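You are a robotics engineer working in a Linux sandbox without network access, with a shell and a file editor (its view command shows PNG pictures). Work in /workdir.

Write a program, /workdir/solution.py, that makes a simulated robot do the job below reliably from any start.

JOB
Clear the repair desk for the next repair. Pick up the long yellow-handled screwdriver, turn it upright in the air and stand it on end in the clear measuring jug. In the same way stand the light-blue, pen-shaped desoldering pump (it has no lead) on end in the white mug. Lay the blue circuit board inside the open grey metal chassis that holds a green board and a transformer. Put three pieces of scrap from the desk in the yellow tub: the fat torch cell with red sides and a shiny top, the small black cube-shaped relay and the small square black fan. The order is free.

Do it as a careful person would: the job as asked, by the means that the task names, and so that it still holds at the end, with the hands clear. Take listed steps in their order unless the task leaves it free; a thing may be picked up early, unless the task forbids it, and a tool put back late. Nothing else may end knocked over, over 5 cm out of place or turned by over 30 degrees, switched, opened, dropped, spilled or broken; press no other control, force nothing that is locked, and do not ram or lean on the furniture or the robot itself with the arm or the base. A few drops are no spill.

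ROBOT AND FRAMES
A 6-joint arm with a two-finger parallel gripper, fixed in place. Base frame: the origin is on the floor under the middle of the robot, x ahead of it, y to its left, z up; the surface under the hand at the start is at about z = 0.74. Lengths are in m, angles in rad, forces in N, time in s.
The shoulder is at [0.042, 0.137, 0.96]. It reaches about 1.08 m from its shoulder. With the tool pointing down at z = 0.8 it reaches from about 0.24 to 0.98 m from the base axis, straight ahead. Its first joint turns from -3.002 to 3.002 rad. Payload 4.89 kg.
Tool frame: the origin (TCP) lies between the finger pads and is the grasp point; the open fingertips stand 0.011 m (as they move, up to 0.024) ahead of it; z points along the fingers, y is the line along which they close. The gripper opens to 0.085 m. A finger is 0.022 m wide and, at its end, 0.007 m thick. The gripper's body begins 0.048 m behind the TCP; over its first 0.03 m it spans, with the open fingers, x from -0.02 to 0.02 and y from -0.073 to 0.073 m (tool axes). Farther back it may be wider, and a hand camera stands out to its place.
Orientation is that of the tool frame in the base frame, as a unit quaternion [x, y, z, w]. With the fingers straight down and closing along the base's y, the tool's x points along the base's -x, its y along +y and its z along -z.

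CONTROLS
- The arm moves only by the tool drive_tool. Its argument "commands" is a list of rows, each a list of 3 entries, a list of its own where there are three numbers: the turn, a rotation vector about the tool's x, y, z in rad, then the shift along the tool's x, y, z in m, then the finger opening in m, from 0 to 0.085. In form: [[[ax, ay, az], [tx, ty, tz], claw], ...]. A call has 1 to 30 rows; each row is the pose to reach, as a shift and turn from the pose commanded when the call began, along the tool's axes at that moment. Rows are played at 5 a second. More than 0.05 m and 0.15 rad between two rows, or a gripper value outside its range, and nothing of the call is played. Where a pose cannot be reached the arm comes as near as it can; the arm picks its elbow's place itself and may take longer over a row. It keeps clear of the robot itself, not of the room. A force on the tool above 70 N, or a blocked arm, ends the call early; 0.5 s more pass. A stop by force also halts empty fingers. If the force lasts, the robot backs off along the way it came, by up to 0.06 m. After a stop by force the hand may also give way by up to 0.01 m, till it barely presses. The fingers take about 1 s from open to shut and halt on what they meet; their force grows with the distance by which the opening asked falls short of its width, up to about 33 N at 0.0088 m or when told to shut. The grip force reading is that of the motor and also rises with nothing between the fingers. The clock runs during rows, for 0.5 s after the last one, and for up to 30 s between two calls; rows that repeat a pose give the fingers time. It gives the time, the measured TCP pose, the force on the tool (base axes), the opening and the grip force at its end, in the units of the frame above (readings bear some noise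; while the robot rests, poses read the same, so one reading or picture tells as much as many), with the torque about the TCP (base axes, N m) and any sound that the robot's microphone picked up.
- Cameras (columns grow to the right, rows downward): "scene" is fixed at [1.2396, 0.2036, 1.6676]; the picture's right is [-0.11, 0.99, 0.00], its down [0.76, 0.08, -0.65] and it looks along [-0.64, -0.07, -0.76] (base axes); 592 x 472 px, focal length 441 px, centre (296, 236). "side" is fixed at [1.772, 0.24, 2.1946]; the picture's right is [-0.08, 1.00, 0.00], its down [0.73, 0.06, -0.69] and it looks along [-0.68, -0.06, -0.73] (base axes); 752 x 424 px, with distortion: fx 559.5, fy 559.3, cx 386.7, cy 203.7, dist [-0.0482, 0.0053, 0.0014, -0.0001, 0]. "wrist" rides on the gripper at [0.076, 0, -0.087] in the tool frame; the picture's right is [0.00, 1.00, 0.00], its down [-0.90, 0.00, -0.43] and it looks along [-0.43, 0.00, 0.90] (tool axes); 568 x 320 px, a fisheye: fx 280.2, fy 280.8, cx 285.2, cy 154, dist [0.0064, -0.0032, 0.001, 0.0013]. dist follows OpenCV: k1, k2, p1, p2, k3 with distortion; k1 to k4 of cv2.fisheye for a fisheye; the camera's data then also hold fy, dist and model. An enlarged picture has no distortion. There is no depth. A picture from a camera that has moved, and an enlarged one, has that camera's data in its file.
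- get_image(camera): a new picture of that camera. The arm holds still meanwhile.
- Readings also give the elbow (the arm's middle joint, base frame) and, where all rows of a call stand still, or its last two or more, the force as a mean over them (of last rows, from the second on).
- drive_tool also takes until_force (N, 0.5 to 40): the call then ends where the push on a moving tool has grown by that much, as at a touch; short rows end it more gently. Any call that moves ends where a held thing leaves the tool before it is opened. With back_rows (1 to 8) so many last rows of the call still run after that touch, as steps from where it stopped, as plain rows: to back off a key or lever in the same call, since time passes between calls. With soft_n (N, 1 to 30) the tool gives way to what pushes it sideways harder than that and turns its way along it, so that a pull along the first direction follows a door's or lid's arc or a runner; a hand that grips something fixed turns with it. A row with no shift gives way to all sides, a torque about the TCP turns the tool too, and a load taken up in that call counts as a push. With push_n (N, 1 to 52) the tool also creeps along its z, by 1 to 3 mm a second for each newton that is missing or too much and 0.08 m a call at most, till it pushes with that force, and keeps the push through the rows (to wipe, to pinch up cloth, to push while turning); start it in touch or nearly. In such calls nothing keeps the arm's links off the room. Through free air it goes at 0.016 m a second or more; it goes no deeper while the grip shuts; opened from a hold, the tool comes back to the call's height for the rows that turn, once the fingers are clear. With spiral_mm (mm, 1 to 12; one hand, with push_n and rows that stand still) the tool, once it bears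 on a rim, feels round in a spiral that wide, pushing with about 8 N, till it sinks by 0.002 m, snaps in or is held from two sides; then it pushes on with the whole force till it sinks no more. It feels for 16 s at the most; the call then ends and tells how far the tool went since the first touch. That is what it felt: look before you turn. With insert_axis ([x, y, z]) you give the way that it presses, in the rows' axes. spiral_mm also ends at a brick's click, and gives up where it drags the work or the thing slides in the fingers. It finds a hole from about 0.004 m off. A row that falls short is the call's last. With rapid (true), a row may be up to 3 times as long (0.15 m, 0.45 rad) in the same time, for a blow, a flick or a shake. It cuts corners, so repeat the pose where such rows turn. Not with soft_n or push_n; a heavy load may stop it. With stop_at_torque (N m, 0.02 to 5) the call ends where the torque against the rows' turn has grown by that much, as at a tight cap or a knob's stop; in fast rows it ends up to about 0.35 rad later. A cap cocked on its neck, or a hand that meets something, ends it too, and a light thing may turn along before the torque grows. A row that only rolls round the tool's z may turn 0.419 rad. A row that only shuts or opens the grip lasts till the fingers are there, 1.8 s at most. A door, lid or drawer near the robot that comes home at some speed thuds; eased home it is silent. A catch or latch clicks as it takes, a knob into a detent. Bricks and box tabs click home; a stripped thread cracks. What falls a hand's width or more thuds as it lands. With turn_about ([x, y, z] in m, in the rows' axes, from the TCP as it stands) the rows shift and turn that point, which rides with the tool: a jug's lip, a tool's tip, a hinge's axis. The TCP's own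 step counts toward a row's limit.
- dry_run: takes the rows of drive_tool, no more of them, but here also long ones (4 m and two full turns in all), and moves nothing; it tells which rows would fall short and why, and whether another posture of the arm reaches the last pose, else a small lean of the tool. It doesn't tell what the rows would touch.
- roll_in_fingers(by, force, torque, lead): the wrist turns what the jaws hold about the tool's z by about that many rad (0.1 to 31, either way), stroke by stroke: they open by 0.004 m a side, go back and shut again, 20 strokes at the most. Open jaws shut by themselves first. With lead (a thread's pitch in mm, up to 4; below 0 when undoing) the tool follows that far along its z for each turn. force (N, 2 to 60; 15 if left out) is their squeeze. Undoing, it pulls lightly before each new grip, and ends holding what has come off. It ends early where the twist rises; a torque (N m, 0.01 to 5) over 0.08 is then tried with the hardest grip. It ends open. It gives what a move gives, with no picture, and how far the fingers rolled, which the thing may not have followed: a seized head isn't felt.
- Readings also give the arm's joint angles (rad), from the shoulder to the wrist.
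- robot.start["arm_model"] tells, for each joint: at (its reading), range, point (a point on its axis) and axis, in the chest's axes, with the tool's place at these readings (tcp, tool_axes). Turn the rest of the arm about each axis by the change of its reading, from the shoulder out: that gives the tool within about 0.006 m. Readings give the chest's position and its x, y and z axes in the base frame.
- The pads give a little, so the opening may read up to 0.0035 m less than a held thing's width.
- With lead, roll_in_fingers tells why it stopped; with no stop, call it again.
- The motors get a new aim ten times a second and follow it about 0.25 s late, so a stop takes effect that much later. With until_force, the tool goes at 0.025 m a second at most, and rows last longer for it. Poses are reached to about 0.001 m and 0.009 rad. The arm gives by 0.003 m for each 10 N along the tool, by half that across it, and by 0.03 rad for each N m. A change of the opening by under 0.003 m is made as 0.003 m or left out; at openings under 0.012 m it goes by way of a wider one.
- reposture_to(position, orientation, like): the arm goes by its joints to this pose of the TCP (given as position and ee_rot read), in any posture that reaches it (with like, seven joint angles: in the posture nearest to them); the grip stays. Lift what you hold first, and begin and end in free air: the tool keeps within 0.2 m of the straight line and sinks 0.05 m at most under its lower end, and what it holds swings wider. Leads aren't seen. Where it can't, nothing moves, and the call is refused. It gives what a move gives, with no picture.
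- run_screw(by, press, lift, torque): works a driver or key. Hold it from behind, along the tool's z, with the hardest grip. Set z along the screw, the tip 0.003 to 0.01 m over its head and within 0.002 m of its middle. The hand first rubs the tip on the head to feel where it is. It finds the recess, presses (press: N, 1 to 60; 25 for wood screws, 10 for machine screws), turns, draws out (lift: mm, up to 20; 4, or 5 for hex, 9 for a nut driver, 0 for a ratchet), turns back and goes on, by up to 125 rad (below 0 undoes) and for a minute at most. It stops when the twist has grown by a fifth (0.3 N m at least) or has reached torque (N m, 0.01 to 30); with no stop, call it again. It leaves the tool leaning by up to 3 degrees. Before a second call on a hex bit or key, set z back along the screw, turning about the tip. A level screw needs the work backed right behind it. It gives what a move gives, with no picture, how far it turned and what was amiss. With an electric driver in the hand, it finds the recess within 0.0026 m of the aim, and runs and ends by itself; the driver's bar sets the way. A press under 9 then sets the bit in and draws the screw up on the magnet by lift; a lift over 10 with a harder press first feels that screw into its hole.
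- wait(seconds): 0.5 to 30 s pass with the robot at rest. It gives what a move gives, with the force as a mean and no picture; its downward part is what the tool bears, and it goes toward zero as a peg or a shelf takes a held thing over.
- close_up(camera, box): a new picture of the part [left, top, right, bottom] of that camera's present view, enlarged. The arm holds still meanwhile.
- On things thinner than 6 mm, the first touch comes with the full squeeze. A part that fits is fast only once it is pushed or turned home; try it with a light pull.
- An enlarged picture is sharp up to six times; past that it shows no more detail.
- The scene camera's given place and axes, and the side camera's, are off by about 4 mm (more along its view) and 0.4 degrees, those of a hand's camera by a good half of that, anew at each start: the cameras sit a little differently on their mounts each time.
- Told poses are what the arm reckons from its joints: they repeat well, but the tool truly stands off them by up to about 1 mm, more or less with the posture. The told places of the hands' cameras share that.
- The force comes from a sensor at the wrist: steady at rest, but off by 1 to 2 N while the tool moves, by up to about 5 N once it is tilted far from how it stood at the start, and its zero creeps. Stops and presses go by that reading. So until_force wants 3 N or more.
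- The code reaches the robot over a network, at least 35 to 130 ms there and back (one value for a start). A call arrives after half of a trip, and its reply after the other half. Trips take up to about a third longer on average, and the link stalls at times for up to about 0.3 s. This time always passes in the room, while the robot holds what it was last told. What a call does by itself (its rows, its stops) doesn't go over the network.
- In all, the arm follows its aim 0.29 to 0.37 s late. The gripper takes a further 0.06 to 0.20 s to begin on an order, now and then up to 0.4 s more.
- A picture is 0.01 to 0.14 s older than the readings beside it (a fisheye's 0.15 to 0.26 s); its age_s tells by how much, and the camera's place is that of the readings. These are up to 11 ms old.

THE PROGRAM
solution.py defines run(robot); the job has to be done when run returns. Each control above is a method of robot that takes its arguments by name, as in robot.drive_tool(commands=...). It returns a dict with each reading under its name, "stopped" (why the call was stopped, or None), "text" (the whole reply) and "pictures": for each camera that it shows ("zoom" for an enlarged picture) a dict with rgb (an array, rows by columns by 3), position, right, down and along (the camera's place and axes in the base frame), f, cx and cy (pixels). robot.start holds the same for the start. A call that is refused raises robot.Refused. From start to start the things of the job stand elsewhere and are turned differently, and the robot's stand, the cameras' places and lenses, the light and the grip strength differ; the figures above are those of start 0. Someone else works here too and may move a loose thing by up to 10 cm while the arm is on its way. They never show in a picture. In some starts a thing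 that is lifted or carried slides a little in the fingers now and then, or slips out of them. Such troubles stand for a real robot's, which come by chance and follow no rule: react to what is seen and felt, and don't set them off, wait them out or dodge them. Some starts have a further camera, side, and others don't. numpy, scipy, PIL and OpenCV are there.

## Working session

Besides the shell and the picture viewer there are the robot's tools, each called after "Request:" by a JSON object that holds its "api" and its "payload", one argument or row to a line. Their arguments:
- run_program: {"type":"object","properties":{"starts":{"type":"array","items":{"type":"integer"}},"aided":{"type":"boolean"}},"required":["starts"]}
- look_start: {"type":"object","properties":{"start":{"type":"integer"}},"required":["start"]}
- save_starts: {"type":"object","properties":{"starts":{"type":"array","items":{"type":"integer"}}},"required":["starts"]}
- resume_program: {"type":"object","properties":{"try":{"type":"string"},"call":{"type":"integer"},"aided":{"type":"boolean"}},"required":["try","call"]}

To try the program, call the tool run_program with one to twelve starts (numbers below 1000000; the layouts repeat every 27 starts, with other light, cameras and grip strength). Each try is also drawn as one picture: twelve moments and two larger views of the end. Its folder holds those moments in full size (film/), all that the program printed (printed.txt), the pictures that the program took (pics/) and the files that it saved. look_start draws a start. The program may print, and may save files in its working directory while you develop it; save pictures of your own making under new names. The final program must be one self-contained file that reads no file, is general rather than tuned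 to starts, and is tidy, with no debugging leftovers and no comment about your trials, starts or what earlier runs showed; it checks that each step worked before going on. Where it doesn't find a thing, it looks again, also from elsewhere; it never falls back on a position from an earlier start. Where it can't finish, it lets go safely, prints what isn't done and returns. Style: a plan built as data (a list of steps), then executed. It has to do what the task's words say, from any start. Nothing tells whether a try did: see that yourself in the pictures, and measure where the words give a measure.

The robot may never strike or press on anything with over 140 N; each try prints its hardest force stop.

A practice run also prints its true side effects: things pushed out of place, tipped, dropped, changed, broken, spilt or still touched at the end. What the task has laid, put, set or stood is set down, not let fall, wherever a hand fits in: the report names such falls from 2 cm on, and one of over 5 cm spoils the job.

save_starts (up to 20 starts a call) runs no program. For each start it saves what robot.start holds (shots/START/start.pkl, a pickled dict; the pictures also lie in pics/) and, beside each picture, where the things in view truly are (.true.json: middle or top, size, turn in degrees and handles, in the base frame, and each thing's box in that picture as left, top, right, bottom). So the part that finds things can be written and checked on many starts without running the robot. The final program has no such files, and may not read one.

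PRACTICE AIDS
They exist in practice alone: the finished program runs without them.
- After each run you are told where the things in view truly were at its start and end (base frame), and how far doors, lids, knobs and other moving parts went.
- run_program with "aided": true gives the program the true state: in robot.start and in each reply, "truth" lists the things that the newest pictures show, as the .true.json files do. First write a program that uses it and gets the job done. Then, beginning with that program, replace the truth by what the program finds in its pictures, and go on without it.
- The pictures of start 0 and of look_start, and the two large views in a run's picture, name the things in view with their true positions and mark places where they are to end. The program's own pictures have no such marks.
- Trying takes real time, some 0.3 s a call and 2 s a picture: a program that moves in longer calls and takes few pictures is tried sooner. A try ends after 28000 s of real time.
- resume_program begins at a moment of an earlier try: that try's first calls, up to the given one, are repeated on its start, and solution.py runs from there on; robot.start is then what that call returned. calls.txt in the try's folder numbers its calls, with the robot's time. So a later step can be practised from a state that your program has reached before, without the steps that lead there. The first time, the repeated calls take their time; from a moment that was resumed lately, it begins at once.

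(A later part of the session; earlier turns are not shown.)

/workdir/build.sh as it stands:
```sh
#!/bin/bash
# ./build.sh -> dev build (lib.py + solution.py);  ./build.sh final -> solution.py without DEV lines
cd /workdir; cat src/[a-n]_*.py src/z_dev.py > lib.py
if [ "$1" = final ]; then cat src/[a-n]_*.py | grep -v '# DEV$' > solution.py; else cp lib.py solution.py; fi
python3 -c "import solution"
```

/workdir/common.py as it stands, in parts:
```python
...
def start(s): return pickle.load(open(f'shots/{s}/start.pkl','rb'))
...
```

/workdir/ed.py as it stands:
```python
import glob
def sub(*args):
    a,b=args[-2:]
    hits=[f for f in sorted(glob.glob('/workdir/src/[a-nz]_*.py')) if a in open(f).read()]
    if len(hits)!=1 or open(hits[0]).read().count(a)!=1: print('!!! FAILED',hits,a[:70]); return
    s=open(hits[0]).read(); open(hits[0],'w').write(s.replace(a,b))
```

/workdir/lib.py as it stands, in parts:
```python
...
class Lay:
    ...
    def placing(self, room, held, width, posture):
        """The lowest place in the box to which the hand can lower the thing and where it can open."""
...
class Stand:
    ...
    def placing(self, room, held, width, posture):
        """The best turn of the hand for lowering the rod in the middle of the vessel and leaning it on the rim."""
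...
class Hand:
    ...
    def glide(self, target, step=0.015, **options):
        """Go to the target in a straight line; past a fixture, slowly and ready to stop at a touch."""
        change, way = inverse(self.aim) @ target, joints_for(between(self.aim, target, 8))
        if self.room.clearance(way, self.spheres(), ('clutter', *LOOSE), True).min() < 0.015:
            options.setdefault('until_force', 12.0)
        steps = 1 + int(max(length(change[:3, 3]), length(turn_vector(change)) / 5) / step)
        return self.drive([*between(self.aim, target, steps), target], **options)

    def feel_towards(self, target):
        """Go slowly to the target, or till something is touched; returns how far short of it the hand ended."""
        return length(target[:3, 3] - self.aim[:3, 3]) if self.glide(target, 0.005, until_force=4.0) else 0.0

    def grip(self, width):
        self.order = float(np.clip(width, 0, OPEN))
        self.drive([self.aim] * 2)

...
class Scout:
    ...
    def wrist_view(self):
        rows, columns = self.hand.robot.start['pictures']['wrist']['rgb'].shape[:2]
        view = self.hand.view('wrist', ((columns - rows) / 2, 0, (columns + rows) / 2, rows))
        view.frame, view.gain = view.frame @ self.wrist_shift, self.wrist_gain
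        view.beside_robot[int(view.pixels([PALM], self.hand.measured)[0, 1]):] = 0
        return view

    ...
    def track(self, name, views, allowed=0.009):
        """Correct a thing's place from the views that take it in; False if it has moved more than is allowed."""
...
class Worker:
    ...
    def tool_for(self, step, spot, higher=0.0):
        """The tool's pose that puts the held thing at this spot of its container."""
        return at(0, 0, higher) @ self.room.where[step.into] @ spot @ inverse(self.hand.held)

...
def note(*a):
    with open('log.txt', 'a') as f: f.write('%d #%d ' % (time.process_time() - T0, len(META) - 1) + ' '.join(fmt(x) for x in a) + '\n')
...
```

View /workdir/v/a.png

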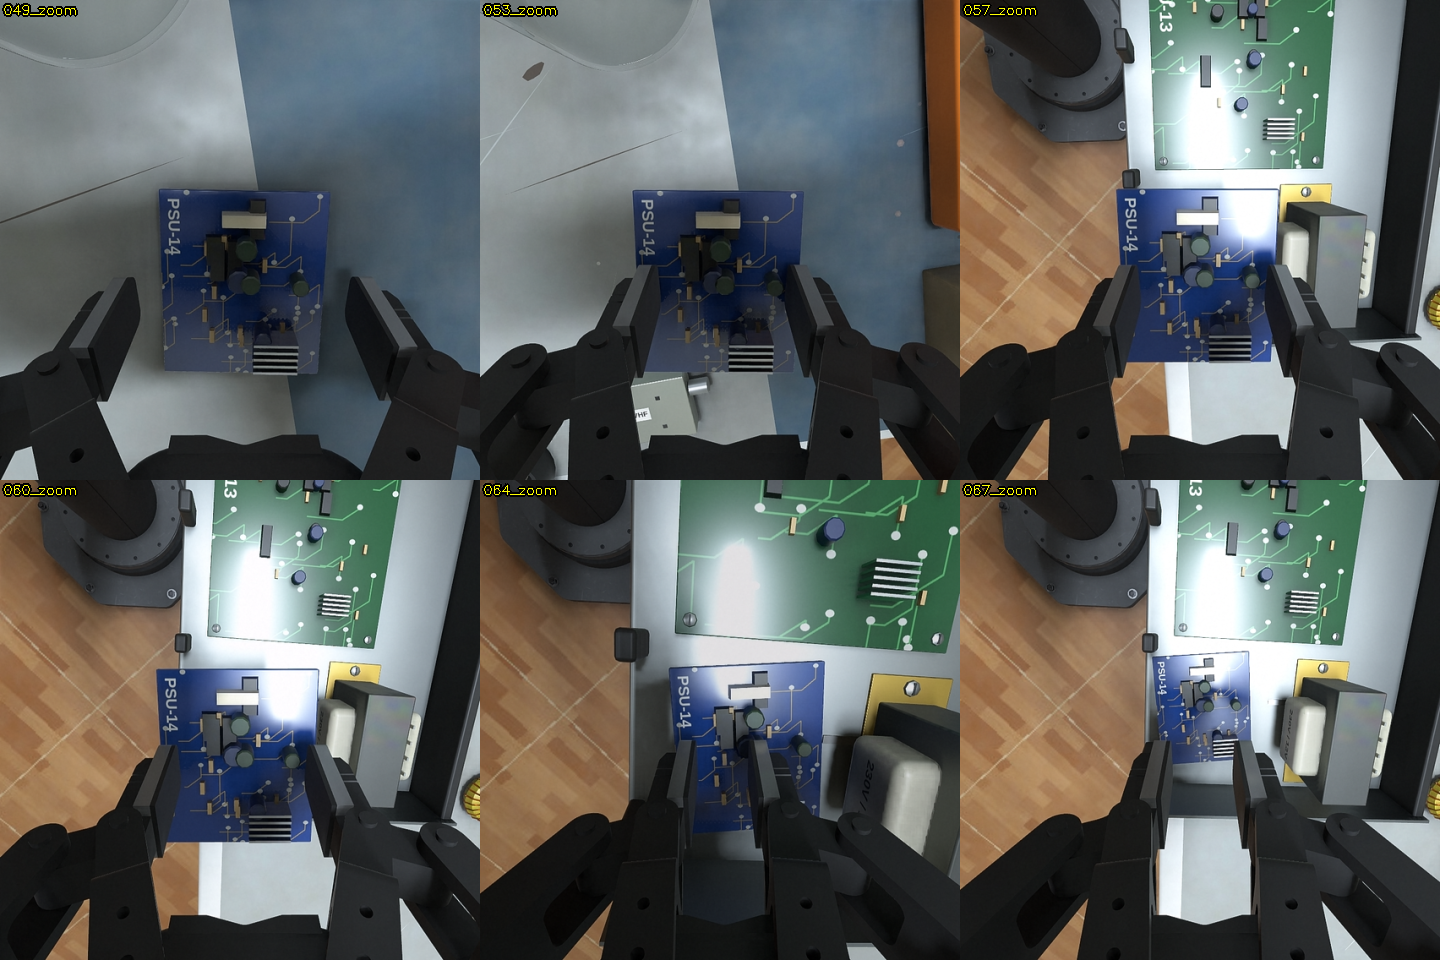

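Request:
{"api": "resume_program", "payload": {
  "try": "038_start1070",
  "call": 52
}}

```text
start 1070: the program ran to its end; ended at 125 s after 0 calls; force stops 1, the hardest at 70 N; side effects: pcb is still touched; picture: runs/039_start1070/film.png
truly, at the start (base frame, m): red torch cell middle [0.179, 0.39, 0.771], turned -44.0 degrees; flat cell tub middle [0.753, 0.309, 0.78], turned 130.0 degrees; blunt flat screwdriver middle [0.143, 0.357, 0.75], turned -48.0 degrees; jug top [0.567, 0.452, 0.744], turned -45.0 degrees; desoldering pump middle [-0.006, 0.525, 0.75], turned 117.0 degrees; test mug top [0.272, 0.197, 0.747], turned 171.0 degrees; circuit board middle [0.643, 0.582, 0.747], turned 34.0 degrees; open receiver chassis middle [0.416, 0.029, 0.772], turned -47.0 degrees; relay middle [0.884, 0.433, 0.752], turned 97.0 degrees; salvaged fan middle [0.886, 0.565, 0.75], turned 48.0 degrees; yellow penlight cell middle [0.22, 0.552, 0.759], turned -107.0 degrees; open-backed remote middle [0.269, 0.537, 0.751], turned -107.0 degrees; relay middle [0.212, 0.665, 0.752], turned -25.0 degrees; open-backed remote power button middle [0.336, 0.517, 0.764], slid to -0.0 (shut 0.0, open 0.003)
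truly, at the end (base frame, m): red torch cell middle [0.179, 0.39, 0.771], turned -44.0 degrees; flat cell tub middle [0.753, 0.309, 0.78], turned 130.0 degrees; blunt flat screwdriver middle [0.143, 0.357, 0.75], turned -48.0 degrees; jug top [0.567, 0.452, 0.744], turned -45.0 degrees; desoldering pump middle [-0.006, 0.525, 0.75], turned 117.0 degrees; test mug top [0.272, 0.197, 0.747], turned 171.0 degrees; circuit board middle [0.425, -0.054, 0.751], turned -39.0 degrees; open receiver chassis middle [0.419, 0.033, 0.772], turned -46.0 degrees; relay middle [0.884, 0.433, 0.752], turned 97.0 degrees; salvaged fan middle [0.886, 0.565, 0.75], turned 48.0 degrees; ring choke middle [0.622, 0.045, 0.747], turned 139.0 degrees; test mug middle [0.254, 0.199, 0.787], turned 171.0 degrees; circuit board middle [0.699, -0.194, 0.747], turned 45.0 degrees; thick copper wire spool middle [0.736, 0.005, 0.77], turned 4.0 degrees; speaker driver middle [0.744, 0.112, 0.757], turned -84.0 degrees; medium capacitor middle [0.815, 0.05, 0.76], turned 91.0 degrees
truly, parts that move: open-backed remote power button slides from 0 (shut) to 3 (open) mm: -0 at the start, -0 to -0 on the way, -0 at the end; yellow clamp lamp top switch turns from 0 (shut) to 44 (open) degrees: -0 at the start, -0 to -0 on the way, -0 at the end; capacitor discharger discharge button slides from 0 (shut) to 3 (open) mm: -0 at the start, -0 to -0 on the way, -0 at the end; second salvaged fan rotor turns from 0 (shut) to 360 (open) degrees: -0 at the start, -0 to -0 on the way, -0 at the end
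t: 125.0
position: [0.4208, -0.0632, 0.7846]
ee_rot: [0.361, 0.926, 0.062, -0.091]
contact_force: [-0.4, -0.1, 1.2]
mean force: [-0.45, -0.15, 1.23]
moment: [0.04, -0.05, -0.02]
grip_width: 0.026
finger_force: 0.0
joint angles: [-0.604, 0.194, 0.0, 2.405, 2.393, 1.492, 0.129]
elbow: [0.131, -0.0408, 1.3772]
joints allow a turn about the tool's z of: [2.793, -3.142]
chest position: [-0.0, 0.0001, 0.96]
chest axes: [[1.0, 0.0, 0.0], [0.0, 1.0, 0.0], [0.0, 0.0, 1.0]]
stops so far: 1, the hardest at 70 N
```

```bash
cd /workdir && cp bak/final_1.py solution.py && ls runs | tail -1
```

```text
039_start1070
```

```bash
cd /workdir && cat > solution.py <<'EOF'
def run(robot):
    print(robot.start['text'][:900])
EOF
cat runs/038_start1070/pics/060_zoom.json runs/038_start1070/pics/064_zoom.json
```

```text
{"position": [0.3752, -0.0273, 0.9756], "right": [0.6771, 0.7341, 0.0512], "down": [0.7082, -0.669, 0.2256], "along": [0.1999, -0.1166, -0.9729], "f": 382.0, "cx": 286.6, "cy": 270.1, "age_s": 0.169}{"position": [0.3767, -0.0291, 0.8847], "right": [0.6783, 0.7331, 0.0503], "down": [0.707, -0.6696, 0.2272], "along": [0.2002, -0.1186, -0.9725], "f": 382.0, "cx": 286.6, "cy": 270.1, "age_s": 0.169}
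```

Request:
{"api": "resume_program", "payload": {
  "try": "038_start1070",
  "call": 50
}}

```text
start 1070: the program ran to its end; ended at 123 s after 0 calls; force stops 1, the hardest at 70 N; side effects: pcb is still touched; picture: runs/040_start1070/film.png
truly, at the start (base frame, m): red torch cell middle [0.179, 0.39, 0.771], turned -44.0 degrees; flat cell tub middle [0.753, 0.309, 0.78], turned 130.0 degrees; blunt flat screwdriver middle [0.143, 0.357, 0.75], turned -48.0 degrees; jug top [0.567, 0.452, 0.744], turned -45.0 degrees; desoldering pump middle [-0.006, 0.525, 0.75], turned 117.0 degrees; test mug top [0.272, 0.197, 0.747], turned 171.0 degrees; circuit board middle [0.643, 0.582, 0.747], turned 34.0 degrees; open receiver chassis middle [0.416, 0.029, 0.772], turned -47.0 degrees; relay middle [0.884, 0.433, 0.752], turned 97.0 degrees; salvaged fan middle [0.886, 0.565, 0.75], turned 48.0 degrees; yellow penlight cell middle [0.22, 0.552, 0.759], turned -107.0 degrees; open-backed remote middle [0.269, 0.537, 0.751], turned -107.0 degrees; relay middle [0.212, 0.665, 0.752], turned -25.0 degrees; open-backed remote power button middle [0.336, 0.517, 0.764], slid to -0.0 (shut 0.0, open 0.003)
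truly, at the end (base frame, m): red torch cell middle [0.179, 0.39, 0.771], turned -44.0 degrees; flat cell tub middle [0.753, 0.309, 0.78], turned 130.0 degrees; blunt flat screwdriver middle [0.143, 0.357, 0.75], turned -48.0 degrees; jug top [0.567, 0.452, 0.744], turned -45.0 degrees; desoldering pump middle [-0.006, 0.525, 0.75], turned 117.0 degrees; test mug top [0.272, 0.197, 0.747], turned 171.0 degrees; circuit board middle [0.431, -0.048, 0.751], turned -40.0 degrees; open receiver chassis middle [0.417, 0.029, 0.772], turned -47.0 degrees; relay middle [0.884, 0.433, 0.752], turned 97.0 degrees; salvaged fan middle [0.886, 0.565, 0.75], turned 48.0 degrees; ring choke middle [0.622, 0.045, 0.747], turned 139.0 degrees; test mug middle [0.254, 0.199, 0.787], turned 171.0 degrees; circuit board middle [0.699, -0.194, 0.747], turned 45.0 degrees; thick copper wire spool middle [0.736, 0.005, 0.77], turned 4.0 degrees; speaker driver middle [0.744, 0.112, 0.757], turned -84.0 degrees; medium capacitor middle [0.815, 0.05, 0.76], turned 91.0 degrees
truly, parts that move: open-backed remote power button slides from 0 (shut) to 3 (open) mm: -0 at the start, -0 to -0 on the way, -0 at the end; yellow clamp lamp top switch turns from 0 (shut) to 44 (open) degrees: -0 at the start, -0 to -0 on the way, -0 at the end; capacitor discharger discharge button slides from 0 (shut) to 3 (open) mm: -0 at the start, -0 to -0 on the way, -0 at the end; second salvaged fan rotor turns from 0 (shut) to 360 (open) degrees: -0 at the start, -0 to -0 on the way, -0 at the end
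t: 122.7
position: [0.4222, -0.062, 0.7838]
ee_rot: [0.359, 0.927, 0.064, -0.089]
contact_force: [-0.7, -1.4, 1.9]
moment: [-0.11, 0.01, -0.01]
grip_width: 0.018
finger_force: 7.0
joint angles: [-0.602, 0.197, 0.0, 2.405, 2.398, 1.487, 0.127]
elbow: [0.1331, -0.0412, 1.377]
joints allow a turn about the tool's z of: [2.793, -3.142]
chest position: [-0.0001, 0.0002, 0.96]
chest axes: [[1.0, 0.0, 0.0001], [0.0, 1.0, -0.0001], [-0.0001, 0.0001, 1.0]]
stops so far: 1, the hardest at 70 N
stopped in row 22: the force on the tool passed its limit at 70 N (the readings are from after the stop); the commanded pose is now the measured one
```

```bash
cd /workdir && cp bak/final_1.py solution.py && grep -h -A1 'stop.*' runs/0[23]*/log.txt | grep -B1 ' down ' | grep stop | awk '{w=$NF; if (w>0.045 && w<0.0565 || w>0.064) print $(NF-1), w}' | sort | uniq -c | tr '\n' ';'
```

```text
      1 0.769] 0.053;      2 0.769] 0.054;      4 0.770] 0.054;      2 0.770] 0.069;      8 0.771] 0.054;      2 0.771] 0.069;      9 0.772] 0.054;      2 0.772] 0.069;      2 0.773] 0.054;      4 0.773] 0.069;      5 0.774] 0.054;      1 0.774] 0.069;      4 0.775] 0.054;      1 0.775] 0.069;      2 0.776] 0.069;      4 0.777] 0.054;      2 0.777] 0.069;      1 0.778] 0.054;      1 0.778] 0.069;      2 0.779] 0.054;      1 0.781] 0.054;      1 0.781] 0.069;      1 0.783] 0.054;      3 0.787] 0.069;      1 0.788] 0.054;      2 0.789] 0.054;      1 0.790] 0.054;      1 0.790] 0.069;      3 0.791] 0.054;      3 0.792] 0.054;      1 0.794] 0.054;      1 0.794] 0.069;      1 0.795] 0.054;      2 0.799] 0.054;      1 0.843] 0.053;
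```

```bash
cd /workdir && cat > /tmp/e1.py <<'EOF'
from ed import sub
sub('''                hand.grip(0)
''','''                hand.squeeze(grasp.width)
''')
sub('''    def take(self, name):
''','''    def squeeze(self, width):
        """Grip a thing of this width with full force; should a wide one escape, the fingers do not shut on its top."""
        self.grip(width - 0.019 if width > 0.032 else 0.0)

    def take(self, name):
''')
sub("            if self.load and self.width < 0.008:","            if self.load and self.width < self.order + 0.007:")
sub('''        over = hand.aim
        short = hand.feel_towards(self.tool_for(step, placing.down, -placing.further)) - placing.further
        note('down', short, hand.reading['contact_force'])  # DEV
        if short < 0.012 and self.scout.track(step.into, [self.scout.wrist_view()], 0.018):
            return short
        hand.glide(over)
        return None
''','''        over, settled = hand.aim, False
        try:
            short = hand.feel_towards(self.tool_for(step, placing.down, -placing.further)) - placing.further
            note('down', short, hand.reading['contact_force'])  # DEV
            settled = short < 0.012 and self.scout.track(step.into, [self.scout.wrist_view()], 0.018)
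            return short if settled else None
        finally:
            if not settled:
                hand.glide(over)
''')
sub("note('shut', name, hand.width, hand.reading['contact_force'])","note('shut', name, hand.width, hand.reading['contact_force'], hand.reading['finger_force'])")
EOF
PYTHONPATH=. python /tmp/e1.py && ./build.sh && awk 'length>120 && !/# DEV$/' src/[a-n]_*.py; grep -h ' shut ' runs/03*/log.txt | awk '{print $4,$5}' | sort | uniq -c | tr '\n' ';'
```

```text
     25 board 0.054;      9 board 0.069;     12 cell 0.033;     24 cell 0.034;     35 fan 0.060;      2 fan 0.061;     28 pump 0.019;      4 pump 0.020;     18 relay 0.022;      8 relay 0.030;      3 relay 0.031;      1 relay 0.032;      1 screwdriver 0.005;      3 screwdriver 0.006;      1 screwdriver 0.023;     34 screwdriver 0.024;      2 tub 0.003;
```

Request:
{"api": "run_program", "payload": {
  "starts": [1071,1074,1075,1076,1077,1079,1080,1097]
}}

```text
start 1071: the program ran to its end; ended at 378 s after 175 calls; force stops 0; side effects: none; picture: runs/041_start1071/film.png
truly, at the start (base frame, m): red torch cell middle [0.276, -0.084, 0.771], turned 98.0 degrees; flat cell tub middle [0.805, -0.348, 0.78], turned 0.0 degrees; blunt flat screwdriver middle [0.369, 0.01, 0.75], turned 180.0 degrees; jug top [0.721, -0.182, 0.744], turned -90.0 degrees; desoldering pump middle [0.317, 0.23, 0.75], turned 65.0 degrees; test mug top [0.361, -0.076, 0.747], turned 11.0 degrees; circuit board middle [1.0, -0.341, 0.747], turned 34.0 degrees; open receiver chassis middle [0.332, -0.276, 0.772], turned -2.0 degrees; relay middle [0.916, -0.244, 0.752], turned 163.0 degrees; salvaged fan middle [0.904, -0.158, 0.75], turned 96.0 degrees; yellow penlight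 cell middle [0.546, 0.134, 0.759], turned -152.0 degrees; relay middle [0.62, 0.22, 0.752], turned -70.0 degrees; medium capacitor middle [0.7, 0.195, 0.76], turned -90.0 degrees; open-backed remote middle [0.57, 0.09, 0.751], turned -152.0 degrees; blue torch cell middle [0.67, 0.37, 0.771], turned -90.0 degrees; large capacitor middle [0.71, 0.14, 0.762], turned -90.0 degrees
truly, at the end (base frame, m): red torch cell middle [0.846, -0.357, 0.775], turned -86.0 degrees; flat cell tub middle [0.805, -0.348, 0.78], turned 0.0 degrees; blunt flat screwdriver middle [0.762, -0.174, 0.845], turned -172.0 degrees; jug top [0.721, -0.182, 0.744], turned -90.0 degrees; desoldering pump middle [0.34, -0.061, 0.837], turned -31.0 degrees; circuit board middle [0.396, -0.327, 0.751], turned 173.0 degrees; open receiver chassis middle [0.332, -0.276, 0.772], turned -2.0 degrees; relay middle [0.785, -0.341, 0.776], turned 108.0 degrees; salvaged fan middle [0.796, -0.346, 0.754], turned -90.0 degrees
truly, parts that move: bench power supply voltage knob turns from -90 (shut) to 90 (open) degrees: -90 at the start, -90 to -90 on the way, -90 at the end; capacitor tester test button slides from 0 (shut) to 3 (open) mm: -0 at the start, -0 to -0 on the way, -0 at the end; bench power supply power switch turns from 0 (shut) to 44 (open) degrees: -0 at the start, -0 to -0 on the way, -0 at the end; yellow clamp lamp top switch turns from 0 (shut) to 44 (open) degrees: -0 at the start, -0 to -0 on the way, -0 at the end; second salvaged fan rotor turns from 0 (shut) to 360 (open) degrees: -0 at the start, -2.1 to 0.2 on the way, -2.1 at the end; remote tester power switch turns from 0 (shut) to 44 (open) degrees: -0 at the start, -0 to -0 on the way, -0 at the end; capacitor discharger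 discharge button slides from 0 (shut) to 3 (open) mm: -0 at the start, -0 to -0 on the way, -0 at the end; open-backed remote power button slides from 0 (shut) to 3 (open) mm: -0 at the start, -0 to -0 on the way, -0 at the end

start 1074: the program ran to its end; ended at 530 s after 222 calls; force stops 0; side effects: none; picture: runs/041_start1074/film.png
truly, at the start (base frame, m): red torch cell middle [0.047, 0.549, 0.771], turned 45.0 degrees; flat cell tub middle [0.554, 0.336, 0.78], turned -49.0 degrees; blunt flat screwdriver middle [0.169, 0.401, 0.75], turned -48.0 degrees; jug top [0.741, 0.443, 0.744], turned -50.0 degrees; desoldering pump middle [-0.001, 0.43, 0.75], turned -75.0 degrees; test mug top [0.262, 0.262, 0.747], turned -45.0 degrees; circuit board middle [0.864, 0.216, 0.747], turned -48.0 degrees; open receiver chassis middle [0.456, 0.124, 0.772], turned -37.0 degrees; relay middle [0.68, 0.651, 0.752], turned -49.0 degrees; salvaged fan middle [0.906, 0.497, 0.75], turned 13.0 degrees; test mug middle [0.274, 0.249, 0.787], turned -45.0 degrees; pliers middle [0.342, 0.376, 0.748], turned -45.0 degrees; stubby screwdriver middle [0.417, 0.417, 0.756], turned -35.0 degrees; remote tester power switch middle [0.449, 0.464, 0.771], turned to -0.0 degrees (shut 0.0, open 44.0); remote tester middle [0.474, 0.509, 0.777], turned -70.0 degrees; open-backed remote power button middle [0.336, 0.517, 0.764], slid to -0.0 (shut 0.0, open 0.003)
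truly, at the end (base frame, m): red torch cell middle [0.542, 0.309, 0.793], turned 41.0 degrees; flat cell tub middle [0.553, 0.336, 0.78], turned -49.0 degrees; blunt flat screwdriver middle [0.724, 0.456, 0.828], turned -39.0 degrees; jug top [0.73, 0.444, 0.744], turned -45.0 degrees; desoldering pump middle [0.266, 0.287, 0.837], turned -102.0 degrees; test mug top [0.261, 0.262, 0.747], turned -45.0 degrees; circuit board middle [0.414, 0.181, 0.768], turned -113.0 degrees; open receiver chassis middle [0.456, 0.124, 0.772], turned -37.0 degrees; relay middle [0.562, 0.345, 0.776], turned -139.0 degrees; salvaged fan middle [0.561, 0.352, 0.754], turned 41.0 degrees; yellow clamp lamp top switch middle [0.799, 0.183, 1.153], turned to -0.0 degrees (shut 0.0, open 44.0)
truly, parts that move: remote tester power switch turns from 0 (shut) to 44 (open) degrees: -0 at the start, -0 to -0 on the way, -0 at the end; open-backed remote power button slides from 0 (shut) to 3 (open) mm: -0 at the start, -0 to -0 on the way, -0 at the end; yellow clamp lamp top switch turns from 0 (shut) to 44 (open) degrees: -0 at the start, -0 to -0 on the way, -0 at the end; capacitor tester test button slides from 0 (shut) to 3 (open) mm: -0 at the start, -0 to -0 on the way, -0 at the end; bench power supply power switch turns from 0 (shut) to 44 (open) degrees: -0 at the start, -0 to -0 on the way, -0 at the end; second salvaged fan rotor turns from 0 (shut) to 360 (open) degrees: -0 at the start, -0.4 to 0.3 on the way, -0.4 at the end; repair desk right drawer slides from 0 (shut) to 390 (open) mm: 0 at the start, 0 to 0 on the way, 0 at the end; capacitor discharger discharge button slides from 0 (shut) to 3 (open) mm: -0 at the start, -0 to -0 on the way, -0 at the end

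start 1075: the program ran to its end; ended at 415 s after 191 calls; force stops 0; side effects: none; picture: runs/041_start1075/film.png
truly, at the start (base frame, m): red torch cell middle [0.049, 0.474, 0.771], turned 105.0 degrees; flat cell tub middle [0.714, 0.161, 0.78], turned 166.0 degrees; blunt flat screwdriver middle [0.254, 0.268, 0.75], turned -135.0 degrees; jug top [0.638, 0.381, 0.744], turned -45.0 degrees; desoldering pump middle [0.003, 0.377, 0.75], turned -49.0 degrees; test mug top [0.302, 0.204, 0.747], turned -48.0 degrees; circuit board middle [0.851, 0.357, 0.747], turned 180.0 degrees; open receiver chassis middle [0.518, -0.058, 0.772], turned 136.0 degrees; relay middle [0.75, 0.508, 0.752], turned 94.0 degrees; salvaged fan middle [0.972, 0.464, 0.75], turned 119.0 degrees; yellow penlight cell middle [0.291, 0.481, 0.759], turned -107.0 degrees; relay middle [0.283, 0.594, 0.752], turned -25.0 degrees; open-backed remote middle [0.339, 0.467, 0.751], turned -107.0 degrees; open-backed remote power button middle [0.406, 0.446, 0.764], slid to -0.0 (shut 0.0, open 0.003); medium capacitor middle [0.357, 0.633, 0.76], turned -45.0 degrees; large capacitor middle [0.403, 0.601, 0.762], turned -45.0 degrees
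truly, at the end (base frame, m): red torch cell middle [0.672, 0.157, 0.791], turned 90.0 degrees; flat cell tub middle [0.71, 0.161, 0.78], turned 166.0 degrees; blunt flat screwdriver middle [0.65, 0.421, 0.845], turned -110.0 degrees; jug top [0.638, 0.381, 0.744], turned -45.0 degrees; desoldering pump middle [0.302, 0.23, 0.837], turned -92.0 degrees; circuit board middle [0.513, 0.03, 0.751], turned 145.0 degrees; open receiver chassis middle [0.518, -0.058, 0.772], turned 136.0 degrees; relay middle [0.72, 0.166, 0.776], turned -84.0 degrees; salvaged fan middle [0.717, 0.15, 0.754], turned -14.0 degrees
truly, parts that move: open-backed remote power button slides from 0 (shut) to 3 (open) mm: -0 at the start, -0 to -0 on the way, -0 at the end; bench power supply voltage knob turns from -90 (shut) to 90 (open) degrees: -90 at the start, -90 to -90 on the way, -90 at the end; bench power supply power switch turns from 0 (shut) to 44 (open) degrees: -0 at the start, -0 to -0 on the way, -0 at the end; capacitor tester test button slides from 0 (shut) to 3 (open) mm: -0 at the start, -0 to -0 on the way, -0 at the end; yellow clamp lamp top switch turns from 0 (shut) to 44 (open) degrees: -0 at the start, -0 to -0 on the way, -0 at the end; second salvaged fan rotor turns from 0 (shut) to 360 (open) degrees: -0 at the start, -0 to -0 on the way, -0 at the end; remote tester power switch turns from 0 (shut) to 44 (open) degrees: -0 at the start, -0 to -0 on the way, -0 at the end; capacitor discharger discharge button slides from 0 (shut) to 3 (open) mm: -0 at the start, -0 to -0 on the way, -0 at the end

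start 1076: the program ran to its end; ended at 406 s after 194 calls; force stops 0; side effects: none; picture: runs/041_start1076/film.png
truly, at the start (base frame, m): red torch cell middle [0.444, -0.041, 0.771], turned -27.0 degrees; flat cell tub middle [0.627, -0.265, 0.78], turned 170.0 degrees; blunt flat screwdriver middle [0.403, 0.303, 0.75], turned 103.0 degrees; jug top [0.721, -0.082, 0.744], turned -90.0 degrees; desoldering pump middle [0.262, 0.176, 0.75], turned -99.0 degrees; circuit board middle [0.859, -0.239, 0.747], turned 144.0 degrees; open receiver chassis middle [0.374, -0.269, 0.772], turned 0.0 degrees; relay middle [0.869, 0.048, 0.752], turned -8.0 degrees; salvaged fan middle [0.997, -0.284, 0.75], turned -176.0 degrees; remote tester middle [0.695, 0.025, 0.777], turned -115.0 degrees; remote tester power switch middle [0.646, 0.01, 0.771], turned to -0.0 degrees (shut 0.0, open 44.0); open-backed remote power button middle [0.603, 0.128, 0.764], slid to -0.0 (shut 0.0, open 0.003); measuring jug middle [0.721, -0.096, 0.812], turned -90.0 degrees; stubby screwdriver middle [0.59, 0.0, 0.756], turned -80.0 degrees; reservoir capacitor middle [0.7, 0.185, 0.765], turned -90.0 degrees; capacitor discharger discharge button middle [0.779, 0.143, 0.778], slid to -0.0 (shut 0.0, open 0.003)
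truly, at the end (base frame, m): red torch cell middle [0.668, -0.274, 0.775], turned 121.0 degrees; flat cell tub middle [0.627, -0.265, 0.78], turned 170.0 degrees; blunt flat screwdriver middle [0.729, -0.081, 0.83], turned 169.0 degrees; jug top [0.72, -0.082, 0.744], turned -90.0 degrees; desoldering pump middle [0.34, 0.026, 0.825], turned -39.0 degrees; circuit board middle [0.449, -0.319, 0.751], turned -84.0 degrees; open receiver chassis middle [0.374, -0.269, 0.772], turned 0.0 degrees; relay middle [0.61, -0.248, 0.776], turned 14.0 degrees; salvaged fan middle [0.618, -0.266, 0.754], turned 170.0 degrees
truly, parts that move: remote tester power switch turns from 0 (shut) to 44 (open) degrees: -0 at the start, -0 to -0 on the way, -0 at the end; open-backed remote power button slides from 0 (shut) to 3 (open) mm: -0 at the start, -0 to -0 on the way, -0 at the end; capacitor discharger discharge button slides from 0 (shut) to 3 (open) mm: -0 at the start, -0 to -0 on the way, -0 at the end; capacitor tester test button slides from 0 (shut) to 3 (open) mm: -0 at the start, -0 to -0 on the way, -0 at the end; bench power supply power switch turns from 0 (shut) to 44 (open) degrees: -0 at the start, -0 to -0 on the way, -0 at the end; bench power supply voltage knob turns from -90 (shut) to 90 (open) degrees: -90 at the start, -90 to -90 on the way, -90 at the end; yellow clamp lamp top switch turns from 0 (shut) to 44 (open) degrees: -0 at the start, -0 to -0 on the way, -0 at the end; second salvaged fan rotor turns from 0 (shut) to 360 (open) degrees: -0 at the start, -0 to 0.1 on the way, 0.1 at the end

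start 1077: the program ran to its end; ended at 445 s after 206 calls; force stops 0; side effects: none; picture: runs/041_start1077/film.png
truly, at the start (base frame, m): red torch cell middle [0.042, 0.424, 0.771], turned 50.0 degrees; flat cell tub middle [0.714, 0.205, 0.78], turned -45.0 degrees; blunt flat screwdriver middle [0.212, 0.236, 0.75], turned -145.0 degrees; jug top [0.638, 0.381, 0.744], turned -45.0 degrees; desoldering pump middle [0.17, 0.415, 0.75], turned 9.0 degrees; test mug top [0.262, 0.16, 0.747], turned -44.0 degrees; circuit board middle [0.852, 0.243, 0.747], turned -179.0 degrees; open receiver chassis middle [0.52, 0.084, 0.772], turned -130.0 degrees; relay middle [0.768, 0.482, 0.752], turned -146.0 degrees; salvaged fan middle [0.967, 0.454, 0.75], turned -61.0 degrees; test mug middle [0.275, 0.147, 0.787], turned -44.0 degrees; pliers middle [0.412, 0.305, 0.748], turned -45.0 degrees; stubby screwdriver middle [0.488, 0.346, 0.756], turned -35.0 degrees; remote tester power switch middle [0.52, 0.393, 0.771], turned to -0.0 degrees (shut 0.0, open 44.0); open-backed remote power button middle [0.406, 0.446, 0.764], slid to -0.0 (shut 0.0, open 0.003); measuring jug middle [0.648, 0.371, 0.812], turned -45.0 degrees
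truly, at the end (base frame, m): red torch cell middle [0.705, 0.185, 0.795], turned 34.0 degrees; flat cell tub middle [0.714, 0.205, 0.78], turned -45.0 degrees; blunt flat screwdriver middle [0.677, 0.366, 0.845], turned 150.0 degrees; jug top [0.638, 0.381, 0.744], turned -45.0 degrees; desoldering pump middle [0.254, 0.136, 0.837], turned 77.0 degrees; test mug top [0.262, 0.16, 0.747], turned -44.0 degrees; circuit board middle [0.445, 0.063, 0.751], turned 50.0 degrees; open receiver chassis middle [0.52, 0.084, 0.772], turned -130.0 degrees; relay middle [0.699, 0.236, 0.776], turned -47.0 degrees; salvaged fan middle [0.71, 0.211, 0.754], turned -49.0 degrees
truly, parts that move: remote tester power switch turns from 0 (shut) to 44 (open) degrees: -0 at the start, -0 to -0 on the way, -0 at the end; open-backed remote power button slides from 0 (shut) to 3 (open) mm: -0 at the start, -0 to -0 on the way, -0 at the end; yellow clamp lamp top switch turns from 0 (shut) to 44 (open) degrees: -0 at the start, -0 to -0 on the way, -0 at the end; capacitor tester test button slides from 0 (shut) to 3 (open) mm: -0 at the start, -0 to -0 on the way, -0 at the end; bench power supply power switch turns from 0 (shut) to 44 (open) degrees: -0 at the start, -0 to -0 on the way, -0 at the end; bench power supply voltage knob turns from -90 (shut) to 90 (open) degrees: -90 at the start, -90 to -90 on the way, -90 at the end; second salvaged fan rotor turns from 0 (shut) to 360 (open) degrees: -0 at the start, -0 to 1 on the way, 1 at the end; repair desk right drawer slides from 0 (shut) to 390 (open) mm: 0 at the start, 0 to 0 on the way, 0 at the end

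start 1079: the program ran to its end; ended at 569 s after 251 calls; force stops 0; side effects: none; picture: runs/041_start1079/film.png
truly, at the start (base frame, m): red torch cell middle [0.275, 0.664, 0.771], turned 129.0 degrees; flat cell tub middle [0.75, 0.311, 0.78], turned -45.0 degrees; blunt flat screwdriver middle [0.258, 0.424, 0.75], turned 144.0 degrees; jug top [0.673, 0.487, 0.744], turned -45.0 degrees; desoldering pump middle [0.243, 0.278, 0.75], turned 148.0 degrees; test mug top [0.368, 0.297, 0.747], turned -45.0 degrees; circuit board middle [0.928, 0.251, 0.747], turned 31.0 degrees; open receiver chassis middle [0.535, 0.163, 0.772], turned 34.0 degrees; relay middle [0.919, 0.395, 0.752], turned 108.0 degrees; salvaged fan middle [0.76, 0.644, 0.75], turned 88.0 degrees; test mug middle [0.38, 0.284, 0.787], turned -45.0 degrees; yellow clamp lamp top switch middle [0.905, 0.219, 1.153], turned to -0.0 degrees (shut 0.0, open 44.0); pliers middle [0.448, 0.411, 0.748], turned -45.0 degrees; ring choke middle [0.728, 0.08, 0.747], turned 139.0 degrees; stubby screwdriver middle [0.523, 0.453, 0.756], turned -35.0 degrees; measuring jug middle [0.684, 0.477, 0.812], turned -45.0 degrees
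truly, at the end (base frame, m): red torch cell middle [0.72, 0.335, 0.775], turned 104.0 degrees; flat cell tub middle [0.75, 0.311, 0.78], turned -45.0 degrees; blunt flat screwdriver middle [0.704, 0.517, 0.845], turned -140.0 degrees; jug top [0.673, 0.487, 0.744], turned -45.0 degrees; desoldering pump middle [0.383, 0.277, 0.837], turned 130.0 degrees; test mug top [0.368, 0.297, 0.747], turned -45.0 degrees; circuit board middle [0.52, 0.177, 0.768], turned -146.0 degrees; open receiver chassis middle [0.535, 0.163, 0.772], turned 34.0 degrees; relay middle [0.776, 0.289, 0.776], turned 29.0 degrees; salvaged fan middle [0.758, 0.308, 0.754], turned -44.0 degrees; yellow clamp lamp top switch middle [0.905, 0.219, 1.153], turned to -0.0 degrees (shut 0.0, open 44.0)
truly, parts that move: yellow clamp lamp top switch turns from 0 (shut) to 44 (open) degrees: -0 at the start, -0 to -0 on the way, -0 at the end; remote tester power switch turns from 0 (shut) to 44 (open) degrees: -0 at the start, -0 to -0 on the way, -0 at the end; second salvaged fan rotor turns from 0 (shut) to 360 (open) degrees: -0 at the start, -0 to -0 on the way, -0 at the end; capacitor tester test button slides from 0 (shut) to 3 (open) mm: -0 at the start, -0 to -0 on the way, -0 at the end; capacitor discharger discharge button slides from 0 (shut) to 3 (open) mm: -0 at the start, -0 to -0 on the way, -0 at the end; open-backed remote power button slides from 0 (shut) to 3 (open) mm: -0 at the start, -0 to -0 on the way, -0 at the end; repair desk right drawer slides from 0 (shut) to 390 (open) mm: 0 at the start, 0 to 0 on the way, 0 at the end

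start 1080: the program ran to its end; ended at 434 s after 178 calls; force stops 0; side effects: none; picture: runs/041_start1080/film.png
truly, at the start (base frame, m): red torch cell middle [0.224, 0.358, 0.771], turned 78.0 degrees; flat cell tub middle [0.551, -0.126, 0.78], turned 83.0 degrees; blunt flat screwdriver middle [0.319, 0.26, 0.75], turned 180.0 degrees; jug top [0.714, -0.04, 0.744], turned 59.0 degrees; desoldering pump middle [0.393, 0.53, 0.75], turned -5.0 degrees; test mug top [0.259, 0.145, 0.747], turned 44.0 degrees; circuit board middle [0.942, -0.106, 0.747], turned 19.0 degrees; open receiver chassis middle [0.36, -0.085, 0.772], turned -82.0 degrees; relay middle [0.873, 0.148, 0.752], turned 39.0 degrees; salvaged fan middle [0.727, -0.201, 0.75], turned 137.0 degrees; yellow penlight cell middle [0.496, 0.384, 0.759], turned -152.0 degrees; open-backed remote middle [0.52, 0.34, 0.751], turned -152.0 degrees; relay middle [0.57, 0.47, 0.752], turned -70.0 degrees; open-backed remote power button middle [0.553, 0.278, 0.764], slid to -0.0 (shut 0.0, open 0.003); test mug middle [0.272, 0.157, 0.787], turned 44.0 degrees; pliers middle [0.457, 0.174, 0.748], turned -90.0 degrees
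truly, at the end (base frame, m): red torch cell middle [0.567, -0.165, 0.778], turned 35.0 degrees; flat cell tub middle [0.553, -0.127, 0.78], turned 84.0 degrees; blunt flat screwdriver middle [0.72, -0.044, 0.83], turned 160.0 degrees; jug top [0.713, -0.04, 0.744], turned 59.0 degrees; desoldering pump middle [0.271, 0.132, 0.825], turned 149.0 degrees; test mug top [0.259, 0.145, 0.747], turned 44.0 degrees; circuit board middle [0.324, -0.157, 0.751], turned -78.0 degrees; open receiver chassis middle [0.36, -0.085, 0.772], turned -82.0 degrees; relay middle [0.544, -0.117, 0.776], turned -28.0 degrees; salvaged fan middle [0.556, -0.104, 0.754], turned 105.0 degrees
truly, parts that move: open-backed remote power button slides from 0 (shut) to 3 (open) mm: -0 at the start, -0 to -0 on the way, -0 at the end; bench power supply power switch turns from 0 (shut) to 44 (open) degrees: -0 at the start, -0 to -0 on the way, -0 at the end; bench power supply voltage knob turns from -90 (shut) to 90 (open) degrees: -90 at the start, -90 to -90 on the way, -90 at the end; capacitor tester test button slides from 0 (shut) to 3 (open) mm: -0 at the start, -0 to -0 on the way, -0 at the end; yellow clamp lamp top switch turns from 0 (shut) to 44 (open) degrees: -0 at the start, -0 to -0 on the way, -0 at the end; second salvaged fan rotor turns from 0 (shut) to 360 (open) degrees: 0 at the start, -0.7 to 0 on the way, -0 at the end; repair desk right drawer slides from 0 (shut) to 390 (open) mm: 0 at the start, 0 to 0 on the way, 0 at the end; capacitor discharger discharge button slides from 0 (shut) to 3 (open) mm: -0 at the start, -0 to -0 on the way, -0 at the end

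start 1097: the program ran to its end; ended at 613 s after 303 calls; force stops 0; side effects: none; picture: runs/041_start1097/film.png
truly, at the start (base frame, m): red torch cell middle [0.179, 0.39, 0.771], turned -44.0 degrees; flat cell tub middle [0.753, 0.309, 0.78], turned 130.0 degrees; blunt flat screwdriver middle [0.143, 0.357, 0.75], turned -48.0 degrees; jug top [0.567, 0.452, 0.744], turned -45.0 degrees; desoldering pump middle [-0.006, 0.525, 0.75], turned 117.0 degrees; circuit board middle [0.643, 0.582, 0.747], turned 34.0 degrees; open receiver chassis middle [0.416, 0.029, 0.772], turned -47.0 degrees; relay middle [0.884, 0.433, 0.752], turned 97.0 degrees; salvaged fan middle [0.886, 0.565, 0.75], turned 48.0 degrees; yellow penlight cell middle [0.22, 0.552, 0.759], turned -107.0 degrees; open-backed remote middle [0.269, 0.537, 0.751], turned -107.0 degrees; open-backed remote power button middle [0.336, 0.517, 0.764], slid to -0.0 (shut 0.0, open 0.003); pliers middle [0.342, 0.376, 0.748], turned -45.0 degrees; test mug middle [0.254, 0.199, 0.787], turned 171.0 degrees; relay middle [0.212, 0.665, 0.752], turned -25.0 degrees
truly, at the end (base frame, m): red torch cell middle [0.731, 0.322, 0.795], turned -118.0 degrees; flat cell tub middle [0.753, 0.309, 0.78], turned 130.0 degrees; blunt flat screwdriver middle [0.604, 0.428, 0.845], turned 155.0 degrees; jug top [0.568, 0.451, 0.744], turned -44.0 degrees; desoldering pump middle [0.268, 0.171, 0.837], turned 84.0 degrees; circuit board middle [0.419, 0.058, 0.768], turned 170.0 degrees; open receiver chassis middle [0.416, 0.029, 0.772], turned -47.0 degrees; relay middle [0.772, 0.306, 0.776], turned 150.0 degrees; salvaged fan middle [0.751, 0.317, 0.754], turned 49.0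 degrees
truly, parts that move: open-backed remote power button slides from 0 (shut) to 3 (open) mm: -0 at the start, -0 to -0 on the way, -0 at the end; bench power supply power switch turns from 0 (shut) to 44 (open) degrees: -0 at the start, -0 to -0 on the way, -0 at the end; capacitor tester test button slides from 0 (shut) to 3 (open) mm: -0 at the start, -0 to -0 on the way, -0 at the end; yellow clamp lamp top switch turns from 0 (shut) to 44 (open) degrees: -0 at the start, -0 to -0 on the way, -0 at the end; second salvaged fan rotor turns from 0 (shut) to 360 (open) degrees: -0 at the start, -0 to 0.2 on the way, 0.2 at the end; capacitor discharger discharge button slides from 0 (shut) to 3 (open) mm: -0 at the start, -0 to -0 on the way, -0 at the end; remote tester power switch turns from 0 (shut) to 44 (open) degrees: -0 at the start, -0 to -0 on the way, -0 at the end; repair desk right drawer slides from 0 (shut) to 390 (open) mm: 0 at the start, 0 to 0 on the way, 0 at the end
```

```bash
cd /workdir; cp -r src bak/src_ctx9_3; cat runs/041*/printed.txt; grep -h ' shut ' runs/041*/log.txt | awk '{printf "%s %s %.0f\n", $4,$5,$NF/3}' | sort | uniq -c | awk '{printf "%s %s %dN x%s; ", $2,$3,$4*3,$1}'; echo; grep -H 'SETBACK\|left the tool\|SLIDE' runs/041*/log.txt | sed 's/runs.041_start//; s/.log.txt:[0-9]*//; s/stopped in //' | cut -c1-125
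```

```text
board 0.053 42N x1; board 0.054 33N x2; board 0.054 39N x1; board 0.054 21N x1; board 0.054 27N x1; board 0.069 30N x1; board 0.069 33N x1; board 0.069 24N x2; cell 0.033 33N x2; cell 0.033 39N x1; cell 0.033 42N x1; cell 0.033 27N x1; cell 0.034 30N x1; cell 0.034 24N x2; fan 0.060 30N x1; fan 0.060 33N x2; fan 0.060 39N x1; fan 0.060 42N x1; fan 0.060 24N x4; fan 0.060 27N x1; jug 0.004 33N x1; jug 0.004 36N x1; pump 0.019 30N x1; pump 0.019 33N x2; pump 0.019 39N x1; pump 0.019 42N x1; pump 0.019 24N x2; pump 0.019 27N x1; pump 0.020 33N x1; relay 0.022 30N x1; relay 0.022 33N x1; relay 0.022 39N x1; relay 0.022 42N x1; relay 0.022 21N x1; relay 0.022 24N x1; relay 0.030 27N x1; relay 0.031 33N x1; relay 0.032 33N x1; screwdriver 0.024 30N x1; screwdriver 0.024 33N x3; screwdriver 0.024 39N x1; screwdriver 0.024 42N x1; screwdriver 0.024 24N x2; screwdriver 0.024 27N x1; 
1074 #26 SLIDE fan 3.7 0.641 [-0.074 0.052]
1074 #28 SETBACK 161.3 the fan has been moved
1074 #32 SLIDE jug inf 0.000 [-0.021 -0.087]
1074 #63 SLIDE jug inf 0.000 [0.025 0.085]
1075 #19 SETBACK 92.5 the board has been moved
1076 #27 SLIDE fan 3.3 0.114 [-0.040 0.021]
1076 #29 SETBACK 146.0 the fan has been moved
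1077 #29 stop 146.9 row 8: the held thing left the tool; the commanded pose is  [0.000 -0.800 0.200] [0.936 0.434 0.823] 0.04
1077 #29 SETBACK 148.4 the fan slipped out of the fingers
1077 #34 stop 175.7 row 6: the held thing left the tool; the commanded pose is  [0.300 -0.200 -0.300] [0.928 0.423 0.809] 0.0
1077 #34 SETBACK 177.3 the fan slipped out of the fingers
1079 #18 SETBACK 91.7 the board has been moved
1079 #21 SLIDE board 3.4 0.491 [0.035 -0.028]
1079 #62 SLIDE screwdriver inf 0.000 [-0.044 0.079]
1079 #78 SLIDE pump 4.4 3.0 [-0.000 0.090]
1079 #86 SETBACK 514.6 the pump has been moved
1097 #21 stop 99.1 row 7: the held thing left the tool; the commanded pose is  [0.200 1.100 0.000] [0.707 0.497 0.969] 0.040
1097 #21 SETBACK 100.7 the board slipped out of the fingers
1097 #26 SETBACK 128.7 the board slipped out of the fingers
1097 #48 SETBACK 195.8 the chassis is not to be found
1097 #67 stop 250.6 row 17: the held thing left the tool; the commanded pose is [-1.000 -0.300 -0.700] [0.511 0.515 1.069] 0.
1097 #91 stop 388.2 row 7: the held thing left the tool; the commanded pose is  [-0.500 -0.900 -0.900] [0.841 0.437 0.955] 0.
1097 #91 SETBACK 389.7 the relay slipped out of the fingers
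```

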